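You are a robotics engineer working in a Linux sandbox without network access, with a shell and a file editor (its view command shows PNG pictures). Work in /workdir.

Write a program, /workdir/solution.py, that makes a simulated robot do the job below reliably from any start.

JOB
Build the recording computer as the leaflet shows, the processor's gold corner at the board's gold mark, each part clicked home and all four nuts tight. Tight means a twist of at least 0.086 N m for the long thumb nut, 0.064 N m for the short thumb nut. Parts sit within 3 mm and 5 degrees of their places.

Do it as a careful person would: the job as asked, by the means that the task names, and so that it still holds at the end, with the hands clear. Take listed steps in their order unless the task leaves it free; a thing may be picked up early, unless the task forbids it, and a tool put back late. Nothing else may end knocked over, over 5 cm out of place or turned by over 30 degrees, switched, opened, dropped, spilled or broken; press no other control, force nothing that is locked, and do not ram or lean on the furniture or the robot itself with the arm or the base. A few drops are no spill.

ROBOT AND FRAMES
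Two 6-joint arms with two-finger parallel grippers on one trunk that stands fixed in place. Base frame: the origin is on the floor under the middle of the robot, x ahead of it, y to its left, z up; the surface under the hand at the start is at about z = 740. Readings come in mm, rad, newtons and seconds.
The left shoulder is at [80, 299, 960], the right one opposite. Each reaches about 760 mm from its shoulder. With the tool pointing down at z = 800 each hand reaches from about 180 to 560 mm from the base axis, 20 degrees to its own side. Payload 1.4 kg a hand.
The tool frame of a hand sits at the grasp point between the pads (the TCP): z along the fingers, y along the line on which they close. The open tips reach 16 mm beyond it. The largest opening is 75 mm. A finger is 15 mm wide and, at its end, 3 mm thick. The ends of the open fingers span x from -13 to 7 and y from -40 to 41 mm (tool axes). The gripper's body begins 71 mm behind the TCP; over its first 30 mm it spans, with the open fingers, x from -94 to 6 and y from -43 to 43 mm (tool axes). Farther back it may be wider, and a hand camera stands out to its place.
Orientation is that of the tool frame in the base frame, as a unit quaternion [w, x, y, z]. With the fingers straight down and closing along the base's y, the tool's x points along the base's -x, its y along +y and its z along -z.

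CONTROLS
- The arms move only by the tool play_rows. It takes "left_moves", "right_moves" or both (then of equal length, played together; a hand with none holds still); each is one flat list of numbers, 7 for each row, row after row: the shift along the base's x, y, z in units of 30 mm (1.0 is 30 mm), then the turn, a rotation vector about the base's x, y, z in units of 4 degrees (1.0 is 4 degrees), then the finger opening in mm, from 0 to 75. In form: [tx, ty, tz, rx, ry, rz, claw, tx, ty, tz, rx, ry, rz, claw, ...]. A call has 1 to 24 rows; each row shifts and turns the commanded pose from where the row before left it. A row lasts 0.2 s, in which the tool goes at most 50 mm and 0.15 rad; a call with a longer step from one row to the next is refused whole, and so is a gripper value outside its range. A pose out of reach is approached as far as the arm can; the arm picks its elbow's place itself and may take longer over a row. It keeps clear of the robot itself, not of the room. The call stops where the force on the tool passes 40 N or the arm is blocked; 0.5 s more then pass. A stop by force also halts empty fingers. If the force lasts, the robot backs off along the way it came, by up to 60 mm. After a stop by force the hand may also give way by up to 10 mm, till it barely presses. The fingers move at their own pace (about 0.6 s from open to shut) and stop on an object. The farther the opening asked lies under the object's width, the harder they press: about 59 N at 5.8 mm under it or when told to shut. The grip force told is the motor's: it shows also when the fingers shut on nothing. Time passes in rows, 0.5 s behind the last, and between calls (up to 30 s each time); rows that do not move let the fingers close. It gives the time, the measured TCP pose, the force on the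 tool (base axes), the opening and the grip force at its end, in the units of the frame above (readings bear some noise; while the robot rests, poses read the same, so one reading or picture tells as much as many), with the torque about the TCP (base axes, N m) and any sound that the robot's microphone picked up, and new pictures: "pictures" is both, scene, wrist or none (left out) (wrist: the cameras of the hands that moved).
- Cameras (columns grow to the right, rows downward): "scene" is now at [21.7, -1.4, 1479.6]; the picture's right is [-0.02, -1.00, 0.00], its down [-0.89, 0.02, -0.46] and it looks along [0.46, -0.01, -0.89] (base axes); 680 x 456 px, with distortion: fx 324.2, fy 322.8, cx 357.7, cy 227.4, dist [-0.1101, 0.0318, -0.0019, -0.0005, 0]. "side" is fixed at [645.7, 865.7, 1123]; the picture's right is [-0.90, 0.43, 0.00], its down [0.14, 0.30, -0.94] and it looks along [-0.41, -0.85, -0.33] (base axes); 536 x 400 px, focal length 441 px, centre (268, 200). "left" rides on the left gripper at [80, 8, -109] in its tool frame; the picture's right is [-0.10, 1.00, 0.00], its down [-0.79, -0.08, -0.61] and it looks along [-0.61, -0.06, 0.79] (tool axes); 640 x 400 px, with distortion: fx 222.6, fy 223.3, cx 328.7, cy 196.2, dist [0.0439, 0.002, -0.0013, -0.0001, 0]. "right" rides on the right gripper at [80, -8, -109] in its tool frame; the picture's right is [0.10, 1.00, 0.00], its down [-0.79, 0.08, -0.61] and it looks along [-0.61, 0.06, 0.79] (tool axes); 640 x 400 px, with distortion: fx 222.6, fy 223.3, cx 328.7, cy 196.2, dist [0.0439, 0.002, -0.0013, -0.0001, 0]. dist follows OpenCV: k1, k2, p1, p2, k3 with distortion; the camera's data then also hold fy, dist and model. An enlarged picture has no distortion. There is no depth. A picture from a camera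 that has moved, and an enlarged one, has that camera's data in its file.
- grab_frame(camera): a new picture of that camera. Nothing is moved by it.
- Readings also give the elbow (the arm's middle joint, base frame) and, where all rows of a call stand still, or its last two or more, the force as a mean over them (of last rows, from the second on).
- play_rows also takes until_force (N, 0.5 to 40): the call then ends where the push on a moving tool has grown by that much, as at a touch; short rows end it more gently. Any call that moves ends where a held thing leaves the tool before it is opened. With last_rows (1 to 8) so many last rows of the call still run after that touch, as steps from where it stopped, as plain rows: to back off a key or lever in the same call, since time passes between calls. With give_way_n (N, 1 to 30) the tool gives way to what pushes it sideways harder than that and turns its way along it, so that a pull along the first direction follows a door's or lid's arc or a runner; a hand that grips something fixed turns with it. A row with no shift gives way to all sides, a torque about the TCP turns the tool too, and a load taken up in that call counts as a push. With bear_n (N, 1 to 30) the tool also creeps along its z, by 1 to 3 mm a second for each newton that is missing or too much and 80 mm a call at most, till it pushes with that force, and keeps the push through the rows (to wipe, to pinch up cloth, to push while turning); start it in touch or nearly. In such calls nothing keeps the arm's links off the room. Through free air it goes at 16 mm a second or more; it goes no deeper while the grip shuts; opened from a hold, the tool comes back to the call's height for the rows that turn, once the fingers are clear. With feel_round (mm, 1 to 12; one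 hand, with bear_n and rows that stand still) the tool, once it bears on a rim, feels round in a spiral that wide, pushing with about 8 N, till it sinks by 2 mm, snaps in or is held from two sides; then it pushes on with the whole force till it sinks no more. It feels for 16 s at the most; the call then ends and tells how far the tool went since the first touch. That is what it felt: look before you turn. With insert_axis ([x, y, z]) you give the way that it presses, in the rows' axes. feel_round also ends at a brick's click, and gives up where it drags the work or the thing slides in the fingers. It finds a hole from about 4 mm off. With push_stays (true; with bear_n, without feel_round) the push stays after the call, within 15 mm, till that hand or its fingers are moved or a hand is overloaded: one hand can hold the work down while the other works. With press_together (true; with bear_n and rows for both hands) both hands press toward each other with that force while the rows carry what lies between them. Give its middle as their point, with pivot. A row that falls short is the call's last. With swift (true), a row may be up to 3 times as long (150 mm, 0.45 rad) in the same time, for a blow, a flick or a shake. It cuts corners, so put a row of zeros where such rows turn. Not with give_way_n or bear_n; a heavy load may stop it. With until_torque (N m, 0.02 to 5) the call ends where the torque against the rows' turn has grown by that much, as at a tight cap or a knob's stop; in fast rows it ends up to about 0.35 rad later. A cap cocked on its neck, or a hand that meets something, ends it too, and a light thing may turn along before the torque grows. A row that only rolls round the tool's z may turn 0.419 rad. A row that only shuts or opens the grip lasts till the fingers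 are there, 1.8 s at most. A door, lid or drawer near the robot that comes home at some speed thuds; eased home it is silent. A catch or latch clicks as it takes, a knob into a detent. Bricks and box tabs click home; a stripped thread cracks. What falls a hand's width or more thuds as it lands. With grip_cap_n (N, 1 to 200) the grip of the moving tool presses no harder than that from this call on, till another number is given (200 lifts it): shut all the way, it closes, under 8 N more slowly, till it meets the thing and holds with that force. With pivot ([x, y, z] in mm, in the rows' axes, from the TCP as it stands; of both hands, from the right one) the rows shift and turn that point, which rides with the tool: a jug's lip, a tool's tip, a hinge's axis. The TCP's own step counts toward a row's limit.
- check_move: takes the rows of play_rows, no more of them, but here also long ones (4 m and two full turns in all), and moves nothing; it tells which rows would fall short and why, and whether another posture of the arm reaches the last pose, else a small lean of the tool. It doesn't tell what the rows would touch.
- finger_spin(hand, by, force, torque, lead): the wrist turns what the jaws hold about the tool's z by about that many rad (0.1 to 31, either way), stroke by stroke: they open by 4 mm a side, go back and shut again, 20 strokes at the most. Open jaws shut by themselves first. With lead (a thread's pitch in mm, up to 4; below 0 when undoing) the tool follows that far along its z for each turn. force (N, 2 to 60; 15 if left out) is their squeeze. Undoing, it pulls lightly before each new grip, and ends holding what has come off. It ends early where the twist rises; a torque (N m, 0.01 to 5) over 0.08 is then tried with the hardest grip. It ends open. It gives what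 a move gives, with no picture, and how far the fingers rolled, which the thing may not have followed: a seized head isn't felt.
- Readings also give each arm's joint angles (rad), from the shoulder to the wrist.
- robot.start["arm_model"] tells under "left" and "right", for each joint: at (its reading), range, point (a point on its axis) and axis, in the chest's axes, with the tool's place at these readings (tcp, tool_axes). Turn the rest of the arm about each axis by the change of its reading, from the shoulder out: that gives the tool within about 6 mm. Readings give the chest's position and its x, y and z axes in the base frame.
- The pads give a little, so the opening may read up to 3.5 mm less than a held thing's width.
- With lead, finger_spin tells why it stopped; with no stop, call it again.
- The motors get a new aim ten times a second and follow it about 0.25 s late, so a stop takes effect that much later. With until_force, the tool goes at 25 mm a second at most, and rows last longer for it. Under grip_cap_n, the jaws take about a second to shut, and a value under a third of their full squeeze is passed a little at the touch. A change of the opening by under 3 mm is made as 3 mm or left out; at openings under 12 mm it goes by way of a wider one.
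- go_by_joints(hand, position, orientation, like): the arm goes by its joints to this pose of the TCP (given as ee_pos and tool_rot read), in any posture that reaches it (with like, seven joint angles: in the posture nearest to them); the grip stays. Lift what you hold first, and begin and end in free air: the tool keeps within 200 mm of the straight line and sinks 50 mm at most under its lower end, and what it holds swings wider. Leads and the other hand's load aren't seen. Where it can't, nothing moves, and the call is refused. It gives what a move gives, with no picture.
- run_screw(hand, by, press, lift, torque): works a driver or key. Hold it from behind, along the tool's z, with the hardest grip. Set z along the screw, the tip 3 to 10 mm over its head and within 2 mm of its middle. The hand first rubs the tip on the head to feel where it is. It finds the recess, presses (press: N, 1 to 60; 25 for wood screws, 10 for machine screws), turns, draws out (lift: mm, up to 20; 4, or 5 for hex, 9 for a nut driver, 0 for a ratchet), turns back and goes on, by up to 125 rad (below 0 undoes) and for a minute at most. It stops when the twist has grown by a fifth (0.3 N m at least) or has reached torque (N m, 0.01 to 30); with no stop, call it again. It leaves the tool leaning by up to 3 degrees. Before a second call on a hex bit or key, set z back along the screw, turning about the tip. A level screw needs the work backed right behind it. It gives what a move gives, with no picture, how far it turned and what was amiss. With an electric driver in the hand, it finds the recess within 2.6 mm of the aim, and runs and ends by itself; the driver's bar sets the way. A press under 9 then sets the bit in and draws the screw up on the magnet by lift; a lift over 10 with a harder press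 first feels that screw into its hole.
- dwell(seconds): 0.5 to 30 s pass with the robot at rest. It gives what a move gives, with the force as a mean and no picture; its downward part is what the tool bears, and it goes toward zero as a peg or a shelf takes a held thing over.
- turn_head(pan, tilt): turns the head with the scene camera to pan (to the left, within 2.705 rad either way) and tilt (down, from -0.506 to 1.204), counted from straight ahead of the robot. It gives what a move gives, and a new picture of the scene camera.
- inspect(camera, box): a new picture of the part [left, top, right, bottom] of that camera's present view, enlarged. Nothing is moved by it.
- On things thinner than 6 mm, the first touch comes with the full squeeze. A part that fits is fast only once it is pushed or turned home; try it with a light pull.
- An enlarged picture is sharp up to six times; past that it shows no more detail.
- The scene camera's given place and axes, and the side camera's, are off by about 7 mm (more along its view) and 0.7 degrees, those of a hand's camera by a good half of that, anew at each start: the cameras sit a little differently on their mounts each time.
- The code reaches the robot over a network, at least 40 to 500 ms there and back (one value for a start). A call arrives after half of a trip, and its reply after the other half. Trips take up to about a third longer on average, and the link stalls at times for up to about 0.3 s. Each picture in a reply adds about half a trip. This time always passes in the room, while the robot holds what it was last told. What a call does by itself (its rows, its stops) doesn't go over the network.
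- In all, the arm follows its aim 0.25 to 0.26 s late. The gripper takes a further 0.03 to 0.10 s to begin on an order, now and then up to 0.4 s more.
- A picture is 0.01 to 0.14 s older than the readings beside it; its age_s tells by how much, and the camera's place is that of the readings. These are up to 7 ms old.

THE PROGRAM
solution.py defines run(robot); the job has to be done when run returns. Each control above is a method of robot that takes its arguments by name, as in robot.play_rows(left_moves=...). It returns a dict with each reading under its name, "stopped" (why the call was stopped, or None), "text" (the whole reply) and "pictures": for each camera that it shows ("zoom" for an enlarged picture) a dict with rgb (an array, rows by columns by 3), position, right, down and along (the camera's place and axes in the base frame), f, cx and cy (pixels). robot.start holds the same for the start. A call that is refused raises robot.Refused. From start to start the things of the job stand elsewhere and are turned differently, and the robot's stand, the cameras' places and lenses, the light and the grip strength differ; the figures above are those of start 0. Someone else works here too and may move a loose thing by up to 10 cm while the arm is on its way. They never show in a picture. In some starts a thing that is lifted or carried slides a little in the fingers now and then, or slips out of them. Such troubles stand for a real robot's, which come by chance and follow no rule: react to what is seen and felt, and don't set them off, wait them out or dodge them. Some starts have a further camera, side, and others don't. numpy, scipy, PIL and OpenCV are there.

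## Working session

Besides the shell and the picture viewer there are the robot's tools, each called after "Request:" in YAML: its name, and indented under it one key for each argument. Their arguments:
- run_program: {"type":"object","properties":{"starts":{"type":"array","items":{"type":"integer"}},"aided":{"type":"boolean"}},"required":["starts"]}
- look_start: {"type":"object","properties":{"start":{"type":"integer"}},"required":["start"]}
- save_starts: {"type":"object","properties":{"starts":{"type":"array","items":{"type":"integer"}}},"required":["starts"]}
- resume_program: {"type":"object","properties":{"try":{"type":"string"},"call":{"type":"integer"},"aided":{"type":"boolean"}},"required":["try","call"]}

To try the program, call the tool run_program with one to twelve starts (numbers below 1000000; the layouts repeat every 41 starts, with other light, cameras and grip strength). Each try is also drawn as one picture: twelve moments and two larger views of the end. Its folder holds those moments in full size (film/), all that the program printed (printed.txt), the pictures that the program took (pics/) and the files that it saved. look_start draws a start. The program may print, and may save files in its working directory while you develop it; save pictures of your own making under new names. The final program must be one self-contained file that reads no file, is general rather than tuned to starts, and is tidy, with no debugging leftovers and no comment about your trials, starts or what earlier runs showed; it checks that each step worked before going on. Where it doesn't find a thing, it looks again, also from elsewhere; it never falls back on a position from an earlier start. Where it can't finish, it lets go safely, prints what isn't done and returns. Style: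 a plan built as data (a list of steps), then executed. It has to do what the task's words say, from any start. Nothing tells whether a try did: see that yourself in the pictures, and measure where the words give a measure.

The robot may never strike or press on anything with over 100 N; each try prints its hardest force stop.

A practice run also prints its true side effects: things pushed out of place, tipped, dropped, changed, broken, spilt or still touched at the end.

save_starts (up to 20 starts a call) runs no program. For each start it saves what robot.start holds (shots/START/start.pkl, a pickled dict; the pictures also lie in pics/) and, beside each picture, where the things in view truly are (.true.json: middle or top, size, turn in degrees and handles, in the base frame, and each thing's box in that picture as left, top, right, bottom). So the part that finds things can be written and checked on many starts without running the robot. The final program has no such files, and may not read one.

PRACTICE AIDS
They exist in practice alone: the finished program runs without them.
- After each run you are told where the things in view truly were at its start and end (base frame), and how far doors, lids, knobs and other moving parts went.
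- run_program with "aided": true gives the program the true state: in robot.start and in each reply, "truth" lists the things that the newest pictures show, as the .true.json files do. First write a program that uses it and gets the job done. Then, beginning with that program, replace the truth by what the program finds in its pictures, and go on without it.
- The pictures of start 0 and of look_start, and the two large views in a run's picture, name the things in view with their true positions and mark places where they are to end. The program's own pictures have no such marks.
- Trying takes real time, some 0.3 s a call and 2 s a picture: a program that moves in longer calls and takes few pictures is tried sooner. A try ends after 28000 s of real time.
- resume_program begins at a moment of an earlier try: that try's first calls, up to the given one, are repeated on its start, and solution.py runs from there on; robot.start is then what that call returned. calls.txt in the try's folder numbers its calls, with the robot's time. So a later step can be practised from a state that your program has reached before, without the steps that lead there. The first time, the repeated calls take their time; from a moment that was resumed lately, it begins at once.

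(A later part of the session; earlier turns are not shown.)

```bash
cd /workdir && cat src/a_geometry.py src/b_models.py src/devlog.py
```

```text
import functools
import itertools
import math
from collections import Counter
from dataclasses import dataclass

import cv2
import numpy as np
from scipy.sparse.csgraph import dijkstra
from scipy.spatial import ConvexHull
from scipy.spatial.transform import Rotation

TABLE = 740.0
HANDS = {"left": -1, "right": 1}
X, Y, Z = np.eye(3)
PI = np.pi
rad = np.radians
norm = np.linalg.norm
from devlog import LOG, SHOT, ST, MARK  # dev


class Trouble(Exception):
    """A move or a step did not work as planned."""


# ---------------------------------------------------------------- poses (4 x 4, mm)

def shift(x=0.0, y=0.0, z=0.0):
    T = np.eye(4)
    T[:3, 3] = x, y, z
    return T


def turn(vector):
    T = np.eye(4)
    T[:3, :3] = cv2.Rodrigues(np.array(vector, float))[0]
    return T


def turn_of(T):
    return Rotation.from_matrix(T[:3, :3]).as_rotvec()


def at(T, point):
    """The pose T, moved to a point."""
    T = T.copy()
    T[:3, 3] = point
    return T


def axes(x, y, z, point=(0, 0, 0)):
    T = shift(*point)
    T[:3, :3] = np.array([x, y, z], float).T
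    return T


def inv(T):
    return axes(*T[:3, :3], -T[:3, 3] @ T[:3, :3])


def apply(T, points):
    return np.asarray(points, float) @ T[:3, :3].T + T[:3, 3]


def nudged(T, step):
    """T turned about its own origin by step[:3] and shifted by step[3:], in the outer axes."""
    return at(turn(step[:3]) @ T, T[:3, 3] + step[3:])


def about(point, T):
    """The move T, made about a point."""
    return shift(*point) @ T @ shift(*-np.asarray(point))


def step_to(A, B):
    return np.r_[turn_of(B @ inv(A)), B[:3, 3] - A[:3, 3]]


def apart(A, B):
    """Distance in mm and angle in degrees between two poses."""
    step = step_to(A, B)
    return norm(step[3:]), np.degrees(norm(step[:3]))


def unit(v):
    return v / np.maximum(norm(v, axis=-1, keepdims=True), 1e-9)


def yaw_of(T):
    return np.arctan2(T[1, 0], T[0, 0])


def flat(x, y, yaw, z=TABLE):
    return shift(x, y, z) @ turn(Z * yaw)


def swing(a, b):
    """The least turn that takes direction a to direction b."""
    return turn(unit(np.cross(a, b)) * np.arccos(np.clip(unit(a) @ unit(b), -1, 1)))


# ---------------------------------------------------------------- shapes

class Shape:
    """Convex solids for sight and clearance, edges for fitting, and coloured spots for telling things apart.

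    A row of edges holds a point, a direction, a weight by length for searching, and a more even one for fitting.
    """

    def __init__(self, spacing=2.5):
        self.spacing = spacing
        self.solids = []
        self.corners = []
        self.rollers = []
        self.wire = np.zeros((0, 3))
        self.edges = np.zeros((0, 8))
        self.spots = {}

    def _along(self, a, b, least=1):
        count = max(least, int(round(norm(b - a) / self.spacing)))
        return a + np.outer((np.arange(count) + 0.5) / count, b - a)

    def line(self, a, b, weight=1.0):
        a, b = np.array(a, float), np.array(b, float)
        if weight:
            length = norm(b - a)
            points = self._along(a, b, min(4, math.ceil(length)))
            weights = weight * np.array([length / self.spacing, 4 * min(length, length ** 0.4 * 2) ** 0.7]) / len(points)
            self.edges = np.vstack([self.edges, [np.r_[p, unit(b - a), weights] for p in points]])
        return self

    def loop(self, corners, weight=1.0):
        for a, b in zip(corners, np.roll(corners, 1, axis=0)):
            self.line(a, b, weight)
        return self

    def rect(self, xs, ys, z, weight=1.0):
        return self.loop([(xs[i], ys[j], z) for i, j in ((0, 0), (1, 0), (1, 1), (0, 1))], weight)

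    def ring(self, x, y, z, radius, weight=1.0):
        count = max(12, int(2 * PI * radius / self.spacing))
        a = np.arange(count) * 2 * PI / count
        points = np.c_[x + radius * np.cos(a), y + radius * np.sin(a), np.full(count, z)]
        tangents = np.c_[-np.sin(a), np.cos(a), 0 * a]
        if weight:
            weights = np.tile([weight, weight * 20 * radius ** 0.4 / count], (count, 1))
            self.edges = np.vstack([self.edges, np.c_[points, tangents, weights]])
        return self

    def solid(self, corners):
        corners = np.array(corners, float)
        hull = ConvexHull(corners)
        middle = corners.mean(0)
        self.solids.append((np.unique(hull.equations.round(5), axis=0), middle, norm(corners - middle, axis=1).max()))
        self.corners.append(corners)
        wire = [corners[hull.vertices]]
        for face, others, plane in zip(hull.simplices, hull.neighbors, hull.equations):
            for k, other in enumerate(others):
                a, b = np.delete(face, k)
                if tuple(plane) < tuple(hull.equations[other]) and plane[:3] @ hull.equations[other][:3] < 0.99:
                    wire.append(self._along(corners[a], corners[b]))
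        self.wire = np.vstack([self.wire] + wire)
        return self

    def box(self, xs, ys, zs, top=1.0, sides=1.0, foot=1.0):
        """A box; top, sides and foot weigh its edges in a fit."""
        self.solid(list(itertools.product(xs, ys, zs)))
        self.rect(xs, ys, zs[1], top).rect(xs, ys, zs[0], foot)
        for x, y in itertools.product(xs, ys):
            self.line((x, y, zs[0]), (x, y, zs[1]), sides)
        return self

    def rod(self, x, y, radius, zs, top=1.0, sides=1.0, foot=1.0):
        a = np.arange(8) * PI / 4
        self.solid([(x + radius * np.cos(t), y + radius * np.sin(t), z) for t in a for z in zs])
        self.ring(x, y, zs[1], radius, top).ring(x, y, zs[0], radius, foot)
        if sides:
            self.rollers.append((self._along(np.array([x, y, zs[0]]), np.array([x, y, zs[1]])), radius, sides))
        return self

    def paint(self, colour, xs, ys, zs, count=5):
        grid = [np.linspace(*span, count) if np.ndim(span) else [span] for span in (xs, ys, zs)]
        return self.dots(colour, list(itertools.product(*grid)))

    def dots(self, colour, points):
        self.spots[colour] = np.vstack([self.spots.get(colour, np.zeros((0, 3))), points])
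        return self

    def outline(self, eye):
        """Edge points, their directions and weights as seen from an eye, with the flanks of rods."""
        rows = [self.edges]
        for axis, radius, weight in self.rollers:
            aside = unit(np.cross(Z, eye - axis[0])) * radius
            rows += [np.c_[axis + s * aside, np.tile(np.r_[Z, weight, weight * 5 / len(axis) ** 0.6], (len(axis), 1))] for s in (1, -1)]
        return np.vstack(rows)

    def hides(self, eye, points, margin=-0.1):
        """Which points lie behind or in the shape, grown by a margin, as seen from an eye."""
        hidden = np.zeros(len(points), bool)
        length = norm(points - eye, axis=1)
        ways = (points - eye) / np.maximum(length, 1e-6)[:, None]
        for planes, middle, size in self.solids:
            depth = np.clip(ways @ (middle - eye), 0, length)
            near = np.flatnonzero(~hidden & (norm(eye + ways * depth[:, None] - middle, axis=1) < size + 2 * abs(margin)))
            if len(near):
                rate = ways[near] @ planes[:, :3].T
                rate[abs(rate) < 1e-9] = 1e-9
                meet = (margin - planes[:, :3] @ eye - planes[:, 3]) / rate
                enter = np.where(rate < 0, meet, 0).max(1)
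                leave = np.where(rate > 0, meet, np.inf).min(1)
                hidden[near] = (enter < leave) & (enter < length[near] - 0.2)
        return hidden

    def distance(self, points, enough):
        """The least distance from points to the shape, exact only below `enough`."""
        least = enough
        for planes, middle, size in self.solids:
            near = points[((points - middle) ** 2).sum(1) < (size + max(least, 0)) ** 2]
            if len(near):
                least = min(least, (near @ planes[:, :3].T + planes[:, 3]).max(1).min())
        return least

    def ball(self):
        if not hasattr(self, "_ball"):
            middle = (self.wire.max(0) + self.wire.min(0)) / 2
            self._ball = middle, norm(self.wire - middle, axis=1).max()
        return self._ball


def hidden(bodies, eye, points, margin=-0.1):
    """Which points are hidden by any of the bodies, given as (shape, pose)."""
    result = np.zeros(len(points), bool)
    for shape, T in bodies:
        back = inv(T)
        result |= shape.hides(apply(back, eye), apply(back, points), margin)
    return result


def clearance(movers, bodies, enough=12.0):
    """The least gap between two lists of bodies, exact only below `enough`."""
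    least = enough
    for (a, A), (b, B) in itertools.product(movers, bodies):
        (middle_a, size_a), (middle_b, size_b) = a.ball(), b.ball()
        if norm(apply(A, middle_a) - apply(B, middle_b)) < size_a + size_b + least:
            T = inv(B) @ A
            least = b.distance(apply(T, a.wire), least)
            least = a.distance(apply(inv(T), b.wire), least)
    return least
from a_geometry import *


# ---------------------------------------------------------------- the robot's own shapes

def pm(half, middle=0.0):
    return middle - half, middle + half


def finger_shape(side):
    """One finger, its inner face at y = 0."""
    shape = Shape(3.0)
    levels = ((16, -5, 3), (3, -17, 5.1), (-11, -33, 7.6), (-35, -72, 17), (-60, -100, 22))
    for pair in zip(levels, levels[1:]):
        shape.solid([(x, y, z) for z, back, thick in pair
                     for x, y in ((6.3, 0), (back, 0), (6.3, side * thick), (back, side * 0.6 * thick))])
    return shape


def finger_outline(opening):
    """The edges of both fingers that the hand's camera sees."""
    shape = Shape(1.0)
    outer = ((3.06, 14.4), (4.93, 3.9), (6.5, -5.1), (7.6, -11.1), (10.06, -17.1), (13.4, -25.1))
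    inner = ((6.3, 16), (-4.6, 16), (-7.7, 12.9), (-16.7, 2.9), (-23, -7.1))
    for side in (1, -1):
        y = side * opening / 2
        for chain in ([(6.3, y + side * t, z) for t, z in outer], [(x, y, z) for x, z in inner]):
            for a, b in zip(chain, chain[1:]):
                shape.line(a, b)
        shape.line((6.3, y + side * 0.4, 16), (6.3, y + side * 2.4, 16), 4)
    return shape


FINGERS = {side: finger_shape(side) for side in (1, -1)}
PALM = (Shape(8.0).box((-96, 8), pm(44), (-87, -58)).rod(-44, 0, 34, (-200, -85)).box((-85, 5), pm(40), (-280, -195))
        .box((-20, 70), pm(14), (-135, -115)).box((62, 100), pm(26), (-140, -104)))
FOREARM_SHAPE = Shape(15.0).rod(0, 0, 48, (-35, 280))
TRUNK = Shape(15.0).box((-100, 165), pm(432), (798, 866)).box((-100, 115), pm(250), (600, 800))
TABLE_TOP = Shape(400.0).box((0, 1200), pm(1000), (TABLE - 200, TABLE))


def finger_bodies(tool, opening):
    return [(shape, tool @ shift(y=side * opening / 2)) for side, shape in FINGERS.items()]


def hand_bodies(tool, opening):
    return finger_bodies(tool, opening) + [(PALM, tool)]


# ---------------------------------------------------------------- the frame with its board; z = 0 is the table

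BOARD_TOP = 26.4
MEMORY_SLOTS = [(x, 41.8) for x in (-82, 82, -104, 104)]
STUDS = [(x, 50) for x in (-52, 52)]
POSTS = [(-141, -58.2), (-141, -103.1)]
BAYS = [(145, 30), (173, 30)]


def frame_shape():
    shape = Shape(4.0).box((-156, 192), pm(130), (8.6, 12.6), foot=0.3).box(pm(122), pm(122), (24.8, BOARD_TOP), foot=0.3)

    def socket(xs, ys, top):
        shape.box(xs, ys, (BOARD_TOP, top), foot=0.5)

    for x, y in MEMORY_SLOTS:
        socket(pm(3.47, x), pm(71, y), 32.4)
    socket((-110.5, -19.5), pm(4.04, -58), 37.4)
    socket((-110.5, -83), pm(4.04, -103), 37.4)
    socket(pm(14, 82), pm(14, -82), 31.4)
    socket(pm(23.5), pm(23.5, 50), 31.4)
    for x, y in itertools.product((-18.5, 18.5), (31.5, 68.5)):
        shape.box(pm(5, x), pm(5, y), (31.4, 34.4), 0, 0, 0)
    for x, y in STUDS:
        shape.rod(x, y, 3.6, (BOARD_TOP, 40), 0.3, 0.3, 0).rod(x, y, 2, (40, 57), 0.3, 0.3, 0)
    for x, y in POSTS:
        shape.rod(x, y, 4.6, (12.6, 91.3), 0.5, 0.3, 0).rod(x, y, 2, (91.3, 102), 0.5, 0.3, 0)
    for x, y in BAYS:
        shape.box(pm(8.1, x), pm(39.8, y), (12.6, 32.6))
    shape.box(pm(42), (84, 106), (BOARD_TOP, 37), 0, 0, 0)
    shape.paint("green", (-60, 60), (-115, -15), BOARD_TOP).paint("green", (-68, -30), (20, 80), BOARD_TOP, 3)
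    return shape.paint("grey", (128, 186), (-124, -50), 12.6).paint("grey", (-152, -130), (-30, 124), 12.6)


# ---------------------------------------------------------------- the parts; z = 0 is a part's lowest point

def processor_shape():
    shape = Shape(1.5).box(pm(20), pm(20), (0, 2), sides=0, foot=0.5).box(pm(19.1), pm(19.1), (2, 6.2), foot=0.3)
    shape.line((-5.1, -19.1, 6.2), (-19.1, -5.1, 6.2), 3)
    shape.dots("gold", [(x - 17, y - 17, 6.2) for x in (0, 2, 4, 6) for y in (0, 2, 4, 6) if x + y < 8])
    return shape.paint("grey", (-5, 16), (-5, 16), 6.2)


def heat_sink_shape():
    shape = Shape().box(pm(60), pm(9), (4, 7), sides=0, foot=0.3).box(pm(28), pm(28), (7, 36.1), top=0.3)
    shape.box(pm(28), pm(28), (36.1, 41.1), foot=0).rect(pm(25.3), pm(25.3), 41.1).box(pm(18), pm(18), (0, 4), 0, 0, 0)
    for x in (-52, 52):
        shape.ring(x, 0, 7, 2.7).paint("grey", pm(4, 0.8 * x), pm(6), 7, 3)
    return shape.paint("grey", pm(23), pm(23), 41.1)


def fan_shape():
    shape = Shape().box(pm(25), pm(25), (0, 20)).ring(0, 0, 20, 23.4, 0.5)
    shape.dots("blue", [(r * np.cos(a), r * np.sin(a), 20) for r in (12, 16, 19) for a in np.arange(16) * PI / 8])
    return shape.dots("grey", [(x, y, 20) for x in (-22, 22) for y in (-22, 22)] + [(0, 0, 20)])


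def chip_cooler_shape():
    shape = Shape(2.0).box(pm(18), pm(18), (5.4, 21)).box(pm(10), pm(10), (0, 5.4), 0, 0, 0)
    return shape.paint("purple", pm(16), pm(16), 21, 7)


def nut_shape(height, colour):
    shape = Shape(1.5).rod(0, 0, 10, (height - 12, height), 1, 0.5, 0.4).rod(0, 0, 5.5, (0, height - 12), 0, 0.4, 0.5)
    shape.ring(0, 0, height, 2.25, 1.5).ring(0, 0, 0, 2.25, 1.5)
    around = [(np.cos(a), np.sin(a)) for a in np.arange(12) * PI / 6]
    rings = ((7, height), (4.5, height), (4, 0), (10, height - 6), (5.5, 0.5 * (height - 12)), (8, height - 12))
    return shape.dots(colour, [(r * c, r * s, z) for r, z in rings for c, s in around])


def memory_shape():
    shape = Shape(3.0).box(pm(3.3), pm(65.2), (6.8, 38.8)).box(pm(0.8), pm(66.7), (0, 6.8), 0, 0.3, 0.3)
    shape.rect(pm(2.4), pm(60), 39).paint("grey", 0, pm(56), 39, 12)
    for x, ys in itertools.product((-3.3, 3.3), ((-61, -25), (25, 61))):
        shape.paint("red", x, ys, (16, 35), 4)
    return shape


def card_shape(length, tongue):
    """A card; x = 0 at the hole in its tab, y = 0 in its board."""
    shape = Shape(3.0).box((-7.8, 14.5), pm(8), (62.2, 63), 2, 0, 0).ring(0, 0, 63, 3).box((14.1, 15), (-14, 6.2), (9, 63))
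    return shape.box((15, length), pm(0.8), (8.5, 61), foot=0.7).box((32.7, tongue), pm(0.8), (0, 8.5), 0, 1, 1)


def graphics_shape():
    shape = card_shape(165, 119.3).box((43, 157), (-15.8, -0.8), (11, 58.5), 0.7, 0.7, 0.7)
    shape.paint("grey", (25, 158), 0.8, (15, 55), 7).paint("grey", (48, 152), -15.8, (15, 55), 7)
    return shape.paint("grey", (48, 152), (-12, -4), 58.5)


def sound_shape():
    shape = card_shape(127, 55.8).box((54, 118), (-11, -0.8), (15, 54), 0.6, 0.6, 0.6)
    shape.box((15, 29), (-11, -0.8), (14, 54), 0.4, 0.4, 0.4)
    shape.paint("blue", (25, 122), 0.8, (15, 55), 7).paint("blue", (58, 114), -11, (18, 51), 6)
    return shape.paint("blue", (58, 114), (-9, -3), 54)


def drive_shape():
    shape = Shape(3.0).box(pm(3.5), pm(35), (0, 100), foot=0.5)
    shape.loop([(-3.55, y, z) for y, z in ((-27.6, 39.5), (27.6, 39.5), (27.6, 88.5), (-27.6, 88.5))])
    for y in (-1, 1):
        shape.paint("orange", -3.5, pm(1.5, 24.5 * y), (43, 85), 4).paint("grey", -3.5, 31.5 * y, (30, 95))
    return shape.paint("orange", -3.5, pm(22), (42, 45), 4).paint("grey", 0, pm(30), 100, 8)


# ---------------------------------------------------------------- what else stands on the table

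def pin_board_shape():
    shape = Shape(4.0).box(pm(100), pm(22), (0, 10), foot=0.5)
    for x in (-75, -25, 25, 75):
        shape.rod(x, 0, 2, (10, 20), 0.2, 0, 0)
    return shape


def leaflet_shape(height):
    """The leaflet on its stand, up to a height."""
    lean = 0.27 * height
    shape = Shape(5.0).solid([(x, y, z) for y in pm(210) for x, z in ((0, 0), (lean, height), (2.2 * lean, 0))])
    shape.line((-0.2, -210, 1), (-0.2, 210, 1))
    for y in pm(210):
        shape.line((-0.2, y, 1), (lean - 0.2, y, height), 3)
    return shape.paint("grey", 1.2, pm(204), 5, 40)


# ---------------------------------------------------------------- kinds of things

@dataclass(eq=False)
class Rest:
    """A way to lie: the side that points down, the height of what bears it, and how far it may stray from both."""
    down: np.ndarray
    height: float = 0.0
    degrees: float = 0.5
    mm: float = 0.5
    rare: bool = False
    level: tuple = (0, 0, 0)    # an axis about which it cannot lean


@dataclass(eq=False)
class Grasp:
    pose: np.ndarray            # of the tool, in the part's frame
    width: float
    cost: float


def pinch(axis, width, points, cost=0.0):
    """Grasps that close along an axis at one of the points, the best point first, with the fingers at any angle."""
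    first = np.roll(axis, 1)
    for point, sign, angle in itertools.product(points, (1, -1), rad(np.arange(0, 360, 15))):
        way = apply(turn(axis * angle), first)
        pose = axes(np.cross(sign * axis, way), sign * axis, way, point) @ shift(-0.7, 0, -12)
        yield Grasp(pose, width, cost + norm(np.subtract(point, points[0])) / 40)


@dataclass(eq=False)
class Kind:
    name: str
    shape: Shape
    colour: str                 # what gives it away in a picture
    folds: int                  # how many turns about its z leave it the same; 0 if it is round
    rests: list
    pinches: list = ()

    def resting(self, rest, yaw):
        """Its pose in that rest, with its middle over the origin."""
        T = turn(Z * yaw) @ (turn(Y * PI) if rest.down[2] > 0.99 else swing(rest.down, -Z))
        x, y, _ = apply(T, self.shape.ball()[0])
        return shift(-x, -y, TABLE + rest.height - apply(T, self.shape.wire)[:, 2].min()) @ T

    def likenesses(self):
        """The turns that leave it the same."""
        return np.array([turn(Z * a) for a in np.linspace(0, 2 * PI, self.folds or 24, endpoint=False)])

    def grasps(self):
        """Its grasps in which nothing but the pads touches it."""
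        body = [(self.shape, np.eye(4))]
        return [grasp for entry in self.pinches for grasp in pinch(*entry)
                if clearance(finger_bodies(grasp.pose, grasp.width + 2), body, 1) > 0
                and clearance([(PALM, grasp.pose)], body, 6) > 5]


def block(name, length, width, height):
    return Kind(name, Shape(4.0).box(pm(length / 2), pm(width / 2), (0, height), foot=0.5), "", 2, [Rest(-Z)])


def tumbled(*downs):
    return [Rest(down, 0, 3, 3, True) for down in downs]


def nut_rests(side):
    return [Rest(down, height, degrees) for down, degrees in ((-Z, 0.5), (Z, 0.5), (side, 3)) for height in (0, 10)]


def upright(*heights):
    return [(0, 0, z) for z in heights]


CARD_RESTS = [Rest(-Z, 8, 2, level=Y)] + [Rest(side * Y, 0, 6, 6) for side in (1, -1)] + [
    Rest(unit(side * Y + lean * Z), 3, 8, 6, True) for side in (1, -1) for lean in (0.3, -0.3)]

FRAME = Kind("frame", frame_shape(), "green", 1, [Rest(-Z, 8.6 + dz, 0.3, 15) for dz in (0, -14, 14)])
LEAFLET_FOOT = Kind("leaflet", leaflet_shape(60), "", 1, [Rest(-Z)])
LEAFLET = Kind("leaflet", leaflet_shape(320), "", 1, [Rest(-Z)])
PIN_BOARD = Kind("pin board", pin_board_shape(), "", 2, [Rest(-Z)])
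MEMORY_RACK = block("memory rack", 132, 151, 14)
CARD_RACK = block("card rack", 170, 122, 16)
STAND = block("stand", 140, 90, 18)
PROCESSOR = Kind("processor", processor_shape(), "gold", 1, [Rest(-Z, 26), Rest(-Z, rare=True)] + tumbled(Z),
                 [(axis, 40, upright(4.5, 6, 7.5)) for axis in (X, Y)])
HEAT_SINK = Kind("heat sink", heat_sink_shape(), "grey", 2, [Rest(-Z)] + tumbled(Z, Y),
                 [(axis, 56, upright(26, 33)) for axis in (X, Y)])
LONG_NUT = Kind("long nut", nut_shape(46, "grey"), "", 0, nut_rests(unit(X - 0.132 * Z)), [(Y, 20, upright(39))])
FAN = Kind("fan", fan_shape(), "blue", 4, [Rest(-Z)] + tumbled(X), [(X, 50, upright(12, 15))])
MEMORY = Kind("memory stick", memory_shape(), "red", 2, [Rest(-Z, 6.5, 3, level=X)] + tumbled(X),
              [(X, 6.6, [(0, y, z) for y in (0, 14, 35, 55) for z in (26, 32)]), (Z, 39, [(0, 0, 19.5), (0, 35, 19.5)], 1)])
CHIP_COOLER = Kind("chip cooler", chip_cooler_shape(), "purple", 4, [Rest(-Z)] + tumbled(X), [(X, 36, upright(12, 15))])
GRAPHICS = Kind("graphics card", graphics_shape(), "grey", 1, CARD_RESTS,
                [(Y, 16.6, [(x, -7.5, z) for x, z in ((76, 44), (60, 44), (95, 44), (120, 44), (145, 35))]),
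                 (Z, 61, [(x, y, 30.5) for x in (90, 65, 112) for y in (0, -4)], 0.3),
                 (Z, 47.5, [(x, -8, 34.75) for x in (90, 65, 120)], 0.3)])
SOUND = Kind("sound card", sound_shape(), "blue", 1, CARD_RESTS,
             [(Y, 11.8, [(x, -5.1, z) for x, z in ((62, 44), (80, 44), (105, 35))]), (Y, 1.6, [(42, 0, 50)]),
              (Z, 52.5, [(x, y, 34.75) for x in (70, 100) for y in (0, -4)], 0.3),
              (Z, 39, [(x, -7, 34.5) for x in (70, 100)], 0.3)])
SHORT_NUT = Kind("short nut", nut_shape(17, "gold"), "gold", 0, nut_rests(X), [(Y, 20, upright(10, 12.5))])
DRIVE = Kind("drive", drive_shape(), "orange", 1, [Rest(-Z, 5, 2, level=X)] + tumbled(X, -X),
             [(X, 7, [(0, 0, 80), (0, 0, 90), (0, 20, 80), (0, -20, 80), (0, 20, 50), (0, -20, 50), (0, 0, 20)]),
              (Y, 70, upright(80, 50), 1.5)])
"""dev only: logging hooks, stripped by the build"""
import os,time,numpy as np
np.set_printoptions(precision=1,suppress=True,linewidth=200)
inrun='/runs/' in os.getcwd()
state={'n':0,'rig':None,'mark':None}
def LOG(*a):
    if inrun:
        r=state['rig']
        with open('log.txt','a') as f: print(*a,*(['@%d/%.0f'%(getattr(r.robot,'n',0),r.readings['time'])] if r and not str(a[0]).startswith('  ') else []),file=f)
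def ST(A,B):
    from a_geometry import step_to
    s=step_to(A,B); return '[%.1f %.1f %.1f|%.1f %.1f %.1f]'%tuple(np.r_[np.degrees(s[:3]),s[3:]])
def SHOT(picture,bodies,name):
    if inrun and picture is not None:
        import hook,cv2
        r=state['rig']; state['n']+=1
        cv2.imwrite('o%04d_%s.jpg'%(getattr(r.robot,'n',0) if r else state['n'],name),hook.draw(picture,bodies)[...,::-1],[cv2.IMWRITE_JPEG_QUALITY,85])
def MARK(job,name):
    if inrun:
        import hook; hook.checkpoint(job,job.rig,name)
```

```bash
cd /workdir && cat src/c_vision.py
```

```text
from b_models import *


# ---------------------------------------------------------------- pictures

def camera_pose(shot):
    told = axes(*unit(np.array([shot["right"], shot["down"], shot["along"]], float)))
    return at(turn(turn_of(told)), shot["position"])


class Picture:
    """An undistorted picture, the pose of the camera that took it, and the bodies that stood in its way."""

    def __init__(self, rgb, f, centre, pose, screens=()):
        self.rgb = rgb
        self.f = f
        self.centre = np.array(centre, float)
        self.pose = pose
        self.screens = list(screens)
        self.size = np.array(rgb.shape[1::-1])
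        self.cache = {}

    def cut(self, points, grain=0.0):
        """The part that shows these points, made no finer than a grain in mm; None if they are out of sight."""
        if apply(inv(self.pose), points)[:, 2].min() < 10:
            return self
        pixels = self.project(points)
        low, high = (np.clip(p, 0, self.size).astype(int) for p in (pixels.min(0), pixels.max(0)))
        if (high - low).min() < 12:
            return None
        rgb = self.rgb[low[1]:high[1], low[0]:high[0]]
        scale = min(1.0, self.grain(points).mean() / max(grain, 1e-6))
        if scale < 1:
            rgb = cv2.resize(rgb, None, fx=scale, fy=scale, interpolation=cv2.INTER_AREA)
        return Picture(rgb, self.f * scale, (self.centre - low + 0.5) * scale - 0.5, self.pose, self.screens)

    def from_above(self, xs, ys, z, cell):
        """The picture as it would be with the camera turned straight down, showing a rectangle at height z."""
        size = int((xs[1] - xs[0]) / cell), int((ys[1] - ys[0]) / cell)
        part = self.cut(np.array(list(itertools.product(xs, ys, [z]))), 0.7 * cell)
        if part is None:
            return None
        laid, valid = part.plan_view(shift(xs[0], ys[1], z) @ np.diag([cell, -cell, 1, 1]), size)
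        centre = (self.eye[0] - xs[0]) / cell, (ys[1] - self.eye[1]) / cell
        view = Picture(laid, (self.eye[2] - z) / cell, centre, axes(X, -Y, -Z, self.eye), self.screens)
        view.valid = cv2.erode(valid, np.ones((5, 5)))
        return view

    def free_of(self, bodies, margin=0):
        """A mask of the pixels where none of the bodies shows."""
        mask = np.zeros(self.size[::-1], np.uint8)
        for shape, T in bodies:
            for corners in shape.corners:
                points = apply(T, corners)
                if apply(inv(self.pose), points)[:, 2].min() > 5:
                    cv2.fillConvexPoly(mask, cv2.convexHull(self.project(points).astype(np.int32)), 1)
        return 1 - cv2.dilate(mask, np.ones((2 * margin + 1,) * 2))

    @property
    def eye(self):
        return self.pose[:3, 3]

    def project(self, points):
        p = apply(inv(self.pose), points)
        return self.f * p[..., :2] / np.maximum(p[..., 2:], 1.0) + self.centre

    def rays(self, pixels):
        p = (np.asarray(pixels, float) - self.centre) / self.f
        return np.concatenate([p, np.ones_like(p[..., :1])], -1) @ self.pose[:3, :3].T

    def on_level(self, pixels, z):
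        way = self.rays(pixels)
        return self.eye + way * (z - self.eye[2]) / way[..., 2:]

    def inside(self, pixels, border=3):
        return ((pixels > border) & (pixels < self.size - 1 - border)).all(-1)

    def grain(self, points):
        """Millimetres per pixel at these points."""
        return np.maximum(apply(inv(self.pose), points)[..., 2], 1.0) / self.f

    def slopes(self, points):
        """How the pixels of points move as the points move: n x 2 x 3."""
        p = apply(inv(self.pose), points)
        R = self.pose[:3, :3].T
        return (R[None, :2] - (p[:, :2] / p[:, 2:])[:, :, None] * R[None, 2:]) * (self.f / p[:, 2])[:, None, None]

    def smooth(self, sigma=0.7):
        if sigma not in self.cache:
            self.cache[sigma] = cv2.GaussianBlur(self.rgb.astype(np.float32), (0, 0), sigma)
        return self.cache[sigma]

    def plan_view(self, grid, size, image=None):
        """The picture laid on a plane; grid takes (column, row, 0) to the world. Also gives where it is valid."""
        K = np.array([[self.f, 0, self.centre[0]], [0, self.f, self.centre[1]], [0, 0, 1]])
        H = K @ (inv(self.pose) @ grid)[:3, [0, 1, 3]]
        laid = cv2.warpPerspective(self.rgb if image is None else image, H, size, borderMode=cv2.BORDER_REPLICATE,
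                                   flags=cv2.INTER_LINEAR | cv2.WARP_INVERSE_MAP)
        full = np.pad(np.ones(self.size[::-1] - 4, np.uint8), 2)
        valid = cv2.warpPerspective(full, H, size, flags=cv2.INTER_NEAREST | cv2.WARP_INVERSE_MAP)
        ahead = H[2, 0] * np.arange(size[0]) + H[2, 1] * np.arange(size[1])[:, None] + H[2, 2] > 1
        return laid, valid & ahead


def mosaic(tiles):
    """One picture from overlapping enlargements by the same camera."""
    f = np.median([tile.f for tile in tiles])
    spans = np.array([(np.array([[0, 0], tile.size]) - tile.centre) * f / tile.f for tile in tiles])
    low = spans.min((0, 1))
    whole = np.zeros(tuple((spans.max((0, 1)) - low)[::-1].astype(int) + 2) + (3,), np.uint8)
    filled = np.zeros(whole.shape[:2], np.uint8)
    for tile, span in zip(tiles, spans):
        (left, top), (right, bottom) = (span - low).astype(int) + [[2], [-2]]
        scale = f / tile.f
        A = np.c_[scale * np.eye(2), -scale * tile.centre - low - (left, top)]
        laid = cv2.warpAffine(tile.rgb, A, (right - left, bottom - top), flags=cv2.INTER_CUBIC)
        depth = cv2.distanceTransform(np.pad(np.ones(laid.shape[:2], np.uint8), 1), cv2.DIST_L1, 3)[1:-1, 1:-1]
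        area = slice(top, bottom), slice(left, right)
        whole[area] = cv2.blendLinear(laid, whole[area], depth, filled[area].astype(np.float32))
        filled[area] = np.maximum(filled[area], np.minimum(depth, 255))
    return Picture(whole, f, -low, tiles[0].pose)


def sample(image, pixels):
    shape = pixels.shape[:-1]
    pixels = pixels.reshape(-1, 2).astype(np.float32)
    count = len(pixels)
    pixels = np.pad(pixels, ((0, 256 - count % 256), (0, 0))).reshape(-1, 256, 2)
    values = cv2.remap(image, pixels, None, cv2.INTER_LINEAR, borderMode=cv2.BORDER_REPLICATE)
    return values.reshape((-1,) + image.shape[2:])[:count].reshape(shape + image.shape[2:])


def rigid_slopes(points, pivot):
    """How points move with a small turn about a pivot and a small shift: n x 3 x 6."""
    arms = points - pivot
    return np.concatenate([np.stack([np.cross(a, arms) for a in (X, Y, Z)], -1),
                           np.broadcast_to(np.eye(3), (len(points), 3, 3))], -1)


def spread(degrees, mm):
    """Information matrix of a pose that is known this well in each axis."""
    return np.diag(np.r_[rad(np.ones(3) * degrees), np.ones(3) * mm] ** -2.0)


def spread_in(frame, pose, degrees, mm):
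    """Information matrix of a pose that is known this well about the axes and at the origin of a frame."""
    R = frame[:3, :3].T
    A = np.vstack([np.c_[R, 0 * R], R @ rigid_slopes(frame[None, :3, 3], pose[:3, 3])[0]])
    return A.T @ spread(degrees, mm) @ A


# ---------------------------------------------------------------- texture charts, by which a camera finds its pose

def texture(rgb, sigma):
    grey = np.log(rgb.astype(np.float32).mean(2) + 12)
    fine = cv2.GaussianBlur(grey, (0, 0), sigma) - cv2.GaussianBlur(grey, (0, 0), 3.5 * sigma)
    return fine / np.sqrt(cv2.GaussianBlur(fine * fine, (0, 0), 6 * sigma) + 1e-5)


class Chart:
    """The texture of a flat surface, laid out from pictures of known pose."""

    def __init__(self, pictures, frame, xs, ys, z, cell, patch):
        self.frame = frame
        self.cell = cell
        self.half = int(patch / cell / 2)
        self.grid = shift(xs[0], ys[0], z) @ np.diag([cell, cell, 1, 1])
        self.size = int((xs[1] - xs[0]) / cell), int((ys[1] - ys[0]) / cell)
        total = np.zeros(self.size[::-1] + (4,), np.float32)
        for picture in pictures:
            laid, valid = picture.plan_view(frame @ self.grid, self.size)
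            weight = cv2.distanceTransform(np.pad(valid, 1), cv2.DIST_L2, 3)[1:-1, 1:-1, None] ** 2
            total += np.dstack([laid, valid]) * weight
        self.rgb = total[..., :3] / (total[..., 3:] + 1e-6)
        self.valid = (total[..., 3] > 0).astype(np.uint8)
        self.texture = texture(self.rgb, 1.2)

    def forget(self, picture, bodies):
        """Blanks what the bodies covered in a picture."""
        free = picture.free_of(bodies, 2)
        self.valid &= picture.plan_view(self.frame @ self.grid, self.size, free)[0]

    def points(self, cells):
        cells = np.asarray(cells, float)
        return apply(self.frame @ self.grid, np.concatenate([cells, 0 * cells[..., :1]], -1))

    def cells(self, points):
        return apply(np.linalg.inv(self.frame @ self.grid), points)[..., :2]

    def patches(self, picture, bodies, most):
        """Middles of patches of the chart that the picture should show freely and sharply."""
        h = self.half
        cells = np.mgrid[h:self.size[0] - h:h, h:self.size[1] - h:h].reshape(2, -1).T
        cells = cells[cv2.blur(self.valid.astype(np.float32), (2 * h + 1, 2 * h + 1))[cells[:, 1], cells[:, 0]] > 0.9]
        middles = self.points(cells)
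        sight = middles - picture.eye
        coarse = picture.grain(middles) * norm(sight, axis=1) / np.maximum(-sight[:, 2], 1)
        cells = cells[picture.inside(picture.project(middles)) & (coarse < 4.0 * self.cell)]
        probes = self.points(cells[:, None] + 0.8 * h * np.array(list(itertools.product((-1, 0, 1), repeat=2))))
        free = picture.inside(picture.project(probes), 0).all(1)
        cells, probes = cells[free], probes[free]
        covered = hidden(bodies + picture.screens, picture.eye, probes.reshape(-1, 3) + 0.3 * Z).reshape(-1, 9)
        cells = cells[covered.sum(1) <= 1]
        return cells[np.random.default_rng(0).permutation(len(cells))[:most]]

    def matches(self, picture, cells, reach):
        """For each patch that is found: its point, its pixel and the weights of its two directions."""
        h, r = self.half, int(reach / self.cell) + 2
        if not len(cells):
            return []
        low = cells.min(0) - h - r - 8
        size = tuple(int(v) for v in cells.max(0) + h + r + 9 - low)
        finest = np.percentile(picture.grain(self.points(cells)), 30)
        source = picture.smooth(round(max(0.3, 0.4 * self.cell / finest), 1))
        seen = texture(picture.plan_view(self.frame @ self.grid @ shift(*low), size, source)[0], 1.2)
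        found = []
        for cell in cells:
            (x, y), (u, v) = cell, cell - low
            score = cv2.matchTemplate(seen[v - h - r:v + h + r + 1, u - h - r:u + h + r + 1],
                                      self.texture[y - h:y + h + 1, x - h:x + h + 1], cv2.TM_CCOEFF_NORMED)
            _, best, _, (i, j) = cv2.minMaxLoc(score)
            if best < 0.5 or min(i, j) == 0 or max(i, j) == 2 * r:
                continue
            s = score[j - 1:j + 2, i - 1:i + 2]
            twist = (s[0, 2] + s[2, 0] - s[0, 0] - s[2, 2]) / 4
            bend = np.array([[2 * best - s[1, 0] - s[1, 2], twist], [twist, 2 * best - s[0, 1] - s[2, 1]]])
            firm, ways = np.linalg.eigh(bend)
            firm = np.maximum(firm, 1e-3)
            offset = ways @ (ways.T @ [s[1, 2] - s[1, 0], s[2, 1] - s[0, 1]] / 2 / firm)
            place = self.points(cell + [i - r, j - r] + np.clip(offset, -1, 1))
            weights = (ways * np.sqrt(firm / (1.05 - best))).T @ self.frame[:2, :2].T / self.cell
            found.append((self.points(cell), picture.project(place), 3.0 * weights))
        return found


def locate(picture, charts, bodies, reach, degrees, mm):
    """Corrects the picture's pose by the charts. Gives the number of agreeing patches and the pose's covariance."""
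    guess, prior = picture.pose, spread(degrees, mm)
    agreeing, information = 0, prior
    while True:
        found = [m for chart in charts for m in chart.matches(picture, chart.patches(picture, bodies, 160), reach)]
        if len(found) < 6:
            picture.pose = guess
            return 0, np.linalg.inv(prior)
        points, pixels, weights = (np.array(column) for column in zip(*found))

        def misfit():
            seen = picture.on_level(pixels, points[:, 2:])
            way = (seen - picture.eye) / (seen - picture.eye)[:, 2:]
            J = rigid_slopes(seen, picture.eye)
            return np.einsum("nij,nj->ni", weights, (points - seen)[:, :2]), weights @ (J - way[:, :, None] * J[:, 2:])[:, :2]

        if reach > 4:
            miss, J = misfit()
            picks = np.random.default_rng(0).integers(len(points), size=(400, 4))
            A, b = J[picks].reshape(-1, 8, 6), miss[picks].reshape(-1, 8, 1)
            steps = np.linalg.solve(A.transpose(0, 2, 1) @ A + prior, A.transpose(0, 2, 1) @ b)[..., 0]
            votes = np.exp(-((miss - np.einsum("nij,kj->kni", J, steps)) ** 2).sum(2) / 30).sum(1)
            picture.pose = nudged(picture.pose, steps[votes.argmax()])
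        for scale in (5, 3, 2, 1.5, 1.5, 1.5):
            miss, J = misfit()
            trust = 1 / (1 + (miss ** 2).sum(1) / scale ** 2) ** 2
            information = np.einsum("n,nij,nik->jk", trust, J, J) + prior
            pull = np.einsum("n,nij,ni->j", trust, J, miss) + prior @ step_to(picture.pose, guess)
            picture.pose = nudged(picture.pose, np.linalg.solve(information, pull))
        agreeing = int((trust > 0.25).sum())
        if reach <= 3:
            return agreeing, np.linalg.inv(information)
        reach = 3 if reach <= 12 else 8


# ---------------------------------------------------------------- fitting shapes to the edges in pictures

def contrast(change, level):
    """Strength of a change of colour; a change of hue counts more than one of light."""
    change = change / (level + 20)
    light = change.mean(-1, keepdims=True)
    return np.sqrt(light[..., 0] ** 2 + 4 * ((change - light) ** 2).sum(-1))


def visible_edges(picture, shape, pose, bodies):
    """Indices into the shape's outline, points, directions and weights of the edges that the picture should show."""
    rows = shape.outline(apply(inv(pose), picture.eye))
    points, tangents = apply(pose, rows[:, :3]), rows[:, 3:6] @ pose[:3, :3].T
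    keep = np.flatnonzero(picture.inside(picture.project(points))
                          & (abs((tangents * unit(points - picture.eye)).sum(1)) < 0.95))
    keep = keep[~hidden([(shape, pose)], picture.eye, points[keep])]
    keep = keep[~hidden(bodies, picture.eye, points[keep])]
    keep = keep[~hidden(picture.screens, picture.eye, points[keep], 0.5)]
    return keep, points[keep], tangents[keep], rows[keep, 7]


def edge_offsets(picture, points, tangents, reach):
    """For each edge point: the way across it, how far off (mm) the likeliest edge in the picture lies, how clear it is."""
    grain = picture.grain(points)
    slopes = picture.slopes(points)
    along = unit(np.einsum("nij,nj->ni", slopes, tangents))
    across = along[:, ::-1] * [-1, 1]
    span = np.clip(reach / grain, 2.0, 40.0)
    steps = np.linspace(-1, 1, 25 if span.max() < 10 else 61)
    gap = (span * (steps[1] - steps[0]))[:, None]
    pixels = picture.project(points)[:, None] + across[:, None] * (span[:, None] * steps)[..., None]
    image = picture.smooth()
    before, after = (sum(sample(image, pixels + (0.7 * s * across + t * along)[:, None]) for t in (-2, 0, 2)) / 3
                     for s in (-1, 1))
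    strength = contrast(after - before, (before + after).mean(1, keepdims=True) / 2)
    left, middle, right = strength[:, :-2], strength[:, 1:-1], strength[:, 2:]
    clear = middle ** 2 / (middle ** 2 + 0.07 ** 2) * ((middle >= left) & (middle >= right))
    best = (clear * middle ** 0.3 * np.exp(-1.2 * steps[1:-1] ** 2)).argmax(1)[:, None]
    left, middle, right, clear = (np.take_along_axis(a, best, 1) for a in (left, middle, right, clear))
    fine = np.clip((right - left) / (2 * np.maximum(2 * middle - left - right, 1e-6)), -1, 1)
    offsets = (span[:, None] * steps[best + 1] + fine * gap)[:, 0]
    return np.einsum("ni,nij->nj", across, slopes) * grain[:, None], offsets * grain, clear[:, 0]


def fit(shape, pose, pictures, bodies, prior, reaches=(3, 1.5, 0.8), guess=None):
    """Moves a shape onto its edges. Gives the pose, the share of its edges that were found, and the information."""
    guess = pose if guess is None else guess
    share, information = 0.0, prior
    for reach in reaches:
        seen = [(p, *visible_edges(p, shape, pose, bodies)[1:]) for p in pictures]
        seen = [(p, apply(inv(pose), points), tangents, weights) for p, points, tangents, weights in seen if len(points) > 3]
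        if not seen:
            return pose, 0.0, prior
        for _ in range(3):
            columns = []
            for picture, local, tangents, weights in seen:
                points = apply(pose, local)
                ways, offsets, clear = edge_offsets(picture, points, tangents, reach)
                J = np.einsum("ni,nij->nj", ways, rigid_slopes(points, pose[:3, 3]))
                columns.append((J, offsets, clear, weights, picture.grain(points) + 0.15))
            J, offsets, clear, weights, grain = (np.concatenate(c) for c in zip(*columns))
            step = np.zeros(6)
            for scale in (0.8, 0.5, 0.3, 0.3):
                scale = np.maximum(scale * reach, 0.7 * grain)
                trust = weights * clear / (1 + ((offsets - J @ step) / scale) ** 2) ** 2 / (grain + 0.3 * scale) ** 2
                information = J.T @ (J * trust[:, None]) + prior
                step = np.linalg.solve(information, J.T @ (trust * offsets) + prior @ step_to(pose, guess))
            pose = nudged(pose, step)
            share = (weights * clear * np.exp(-((offsets - J @ step) / (1.3 * grain)) ** 2)).sum() / weights.sum()
    return pose, share, information


# ---------------------------------------------------------------- searching for shapes

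HUES = {"red": (-8, 26, 0.35), "orange": (-53, 15, 0.5), "gold": (-82, 16, 0.5), "green": (186, 28, 0.17),
        "blue": (130, 26, 0.38), "purple": (67, 25, 0.35)}


def chroma(rgb):
    light = np.log(rgb.astype(np.float32) + 4)
    return light[..., ::2] - light[..., 1:2]


def likeness(rgb, wood, colour):
    """From 0 to 1: how much each pixel has a colour, given the chroma of the wood as this camera sees it."""
    a, b = np.moveaxis(chroma(rgb) - np.float32(wood), -1, 0)
    if colour == "grey":
        return np.clip((0.77 * b - 0.64 * a - 0.07) / 0.1, 0, 1) * np.clip((0.3 - np.hypot(a + 0.2, b - 0.25)) / 0.08, 0, 1)
    hue, width, least = HUES[colour]
    off = abs((np.degrees(np.arctan2(b - 0.14, a + 0.12)) - hue + 180) % 360 - 180)
    return np.clip((width - off) / 5 + 0.5, 0, 1) * np.clip((np.hypot(a + 0.12, b - 0.14) - least) / 0.1, 0, 1)


def edge_field(picture, blur):
    """At each pixel, how clearly an edge runs nearby, as a vector at twice the edge's angle."""
    image = picture.smooth(0.8)
    level = image.mean(2, keepdims=True) + 20
    changes = [cv2.Sobel(image, -1, dx, 1 - dx) / level / 4 for dx in (1, 0)]
    gx, gy = (np.dstack([g.mean(2), 2 * (g - g.mean(2, keepdims=True))]) for g in changes)
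    xx, yy, xy = (gx * gx).sum(2), (gy * gy).sum(2), (gx * gy).sum(2)
    field = np.dstack([yy - xx, -2 * xy]) / (xx + yy + 0.13 ** 2)[..., None]
    field = cv2.GaussianBlur(field, (0, 0), blur) * max(1.0, 1.1 * blur)
    return field / np.maximum(norm(field, axis=2, keepdims=True), 1)


def hunt(picture, wood, shape, poses, radius, cell, bodies):
    """Slides the shape, in each of the poses, over the table by up to a radius. Gives (score, pose), best first."""
    middle, size = shape.ball()
    x, y, z = apply(poses[0], middle)
    half = int(size * norm(picture.eye - (x, y, z)) / (picture.eye[2] - z) / cell) + 3
    reach = (half + 0.5) * cell + radius
    view = picture.from_above(pm(reach, x), pm(reach, y), z, cell)
    if view is None:
        return []
    layers = np.dstack([edge_field(view, 1.0)] + [likeness(view.smooth(), wood, colour) for colour in shape.spots])
    layers = (layers * (view.valid * view.free_of(bodies + view.screens))[..., None]).astype(np.float32)
    corner = view.project([x, y, z]) - half
    found = []
    for pose in poses:
        stamp = np.zeros((2 * half + 1, 2 * half + 1, layers.shape[2]), np.float32)

        def mark(points, layer, values):
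            u, v = np.clip(np.round(view.project(points) - corner), 0, 2 * half).astype(int).T
            np.add.at(stamp, (v, u, layer), values)

        eye = apply(inv(pose), view.eye)
        rows = shape.outline(eye)
        rows = rows[~shape.hides(eye, rows[:, :3])]
        points = apply(pose, rows[:, :3])
        along = unit(view.project(points + rows[:, 3:6] @ pose[:3, :3].T) - view.project(points))
        weights = rows[:, 6] / rows[:, 6].sum()
        mark(points, 0, weights * (along[:, 0] ** 2 - along[:, 1] ** 2))
        mark(points, 1, weights * 2 * along[:, 0] * along[:, 1])
        for layer, spots in enumerate(shape.spots.values(), 2):
            spots = spots[~shape.hides(eye, spots)]
            mark(apply(pose, spots), layer, 0.5 / len(shape.spots) / max(len(spots), 1))
        _, score, _, place = cv2.minMaxLoc(cv2.matchTemplate(layers, stamp, cv2.TM_CCORR))
        found.append((score, shift(*(place - corner) * [cell, -cell]) @ pose))
    return sorted(found, key=lambda entry: -entry[0])


def recognise(picture, shape, pose, bodies, prior):
    """Tries many poses that the prior allows and fits the likeliest. Gives the best and the share of its edges found."""
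    _, points, tangents, weights = visible_edges(picture, shape, pose, bodies)
    if len(points) < 8:
        return pose, 0.0
    steps = np.random.default_rng(0).normal(size=(4000, 6)) @ np.linalg.cholesky(np.linalg.inv(prior)).T
    turns = Rotation.from_rotvec(steps[:, :3]).as_matrix().transpose(0, 2, 1)
    along = unit(np.einsum("nij,nj->ni", picture.slopes(points), tangents))
    stamp = np.c_[along[:, 0] ** 2 - along[:, 1] ** 2, 2 * along[:, 0] * along[:, 1]] * weights[:, None]
    some = slice(None, None, 1 + len(points) // 200)
    grain = picture.grain(points).mean()
    field = edge_field(picture, round(max(0.5 / grain, 1.0), 1))
    pixels = np.concatenate([picture.project((points[some] - pose[:3, 3]) @ turns[k] + pose[:3, 3] + steps[k, None, 3:])
                             .astype(np.float32) for k in np.split(np.arange(len(steps)), 8)])
    scores = (sample(field, pixels) * stamp[some]).sum((1, 2))
    tries = []
    for _ in range(4):
        best = scores.argmax()
        tries.append(fit(shape, nudged(pose, steps[best]), [picture], bodies, prior, (1.6, 0.8), pose)[:2])
        scores[abs(pixels - pixels[best]).max((1, 2)) * grain < 1.5] = -np.inf
    return max(tries, key=lambda entry: entry[1] - 0.004 * step_to(pose, entry[0]) @ prior @ step_to(pose, entry[0]))


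def colour_share(picture, wood, shape, pose, bodies):
    """How well the picture shows the shape's colours where they should be."""
    shares = []
    for colour, spots in shape.spots.items():
        points = apply(pose, spots)
        points = points[picture.inside(picture.project(points))]
        points = points[~hidden([(shape, pose)] + bodies + picture.screens, picture.eye, points)]
        if len(points) > 2:
            shares.append(likeness(sample(picture.smooth(), picture.project(points)), wood, colour).mean())
    return np.mean(shares) if shares else 0.5
```

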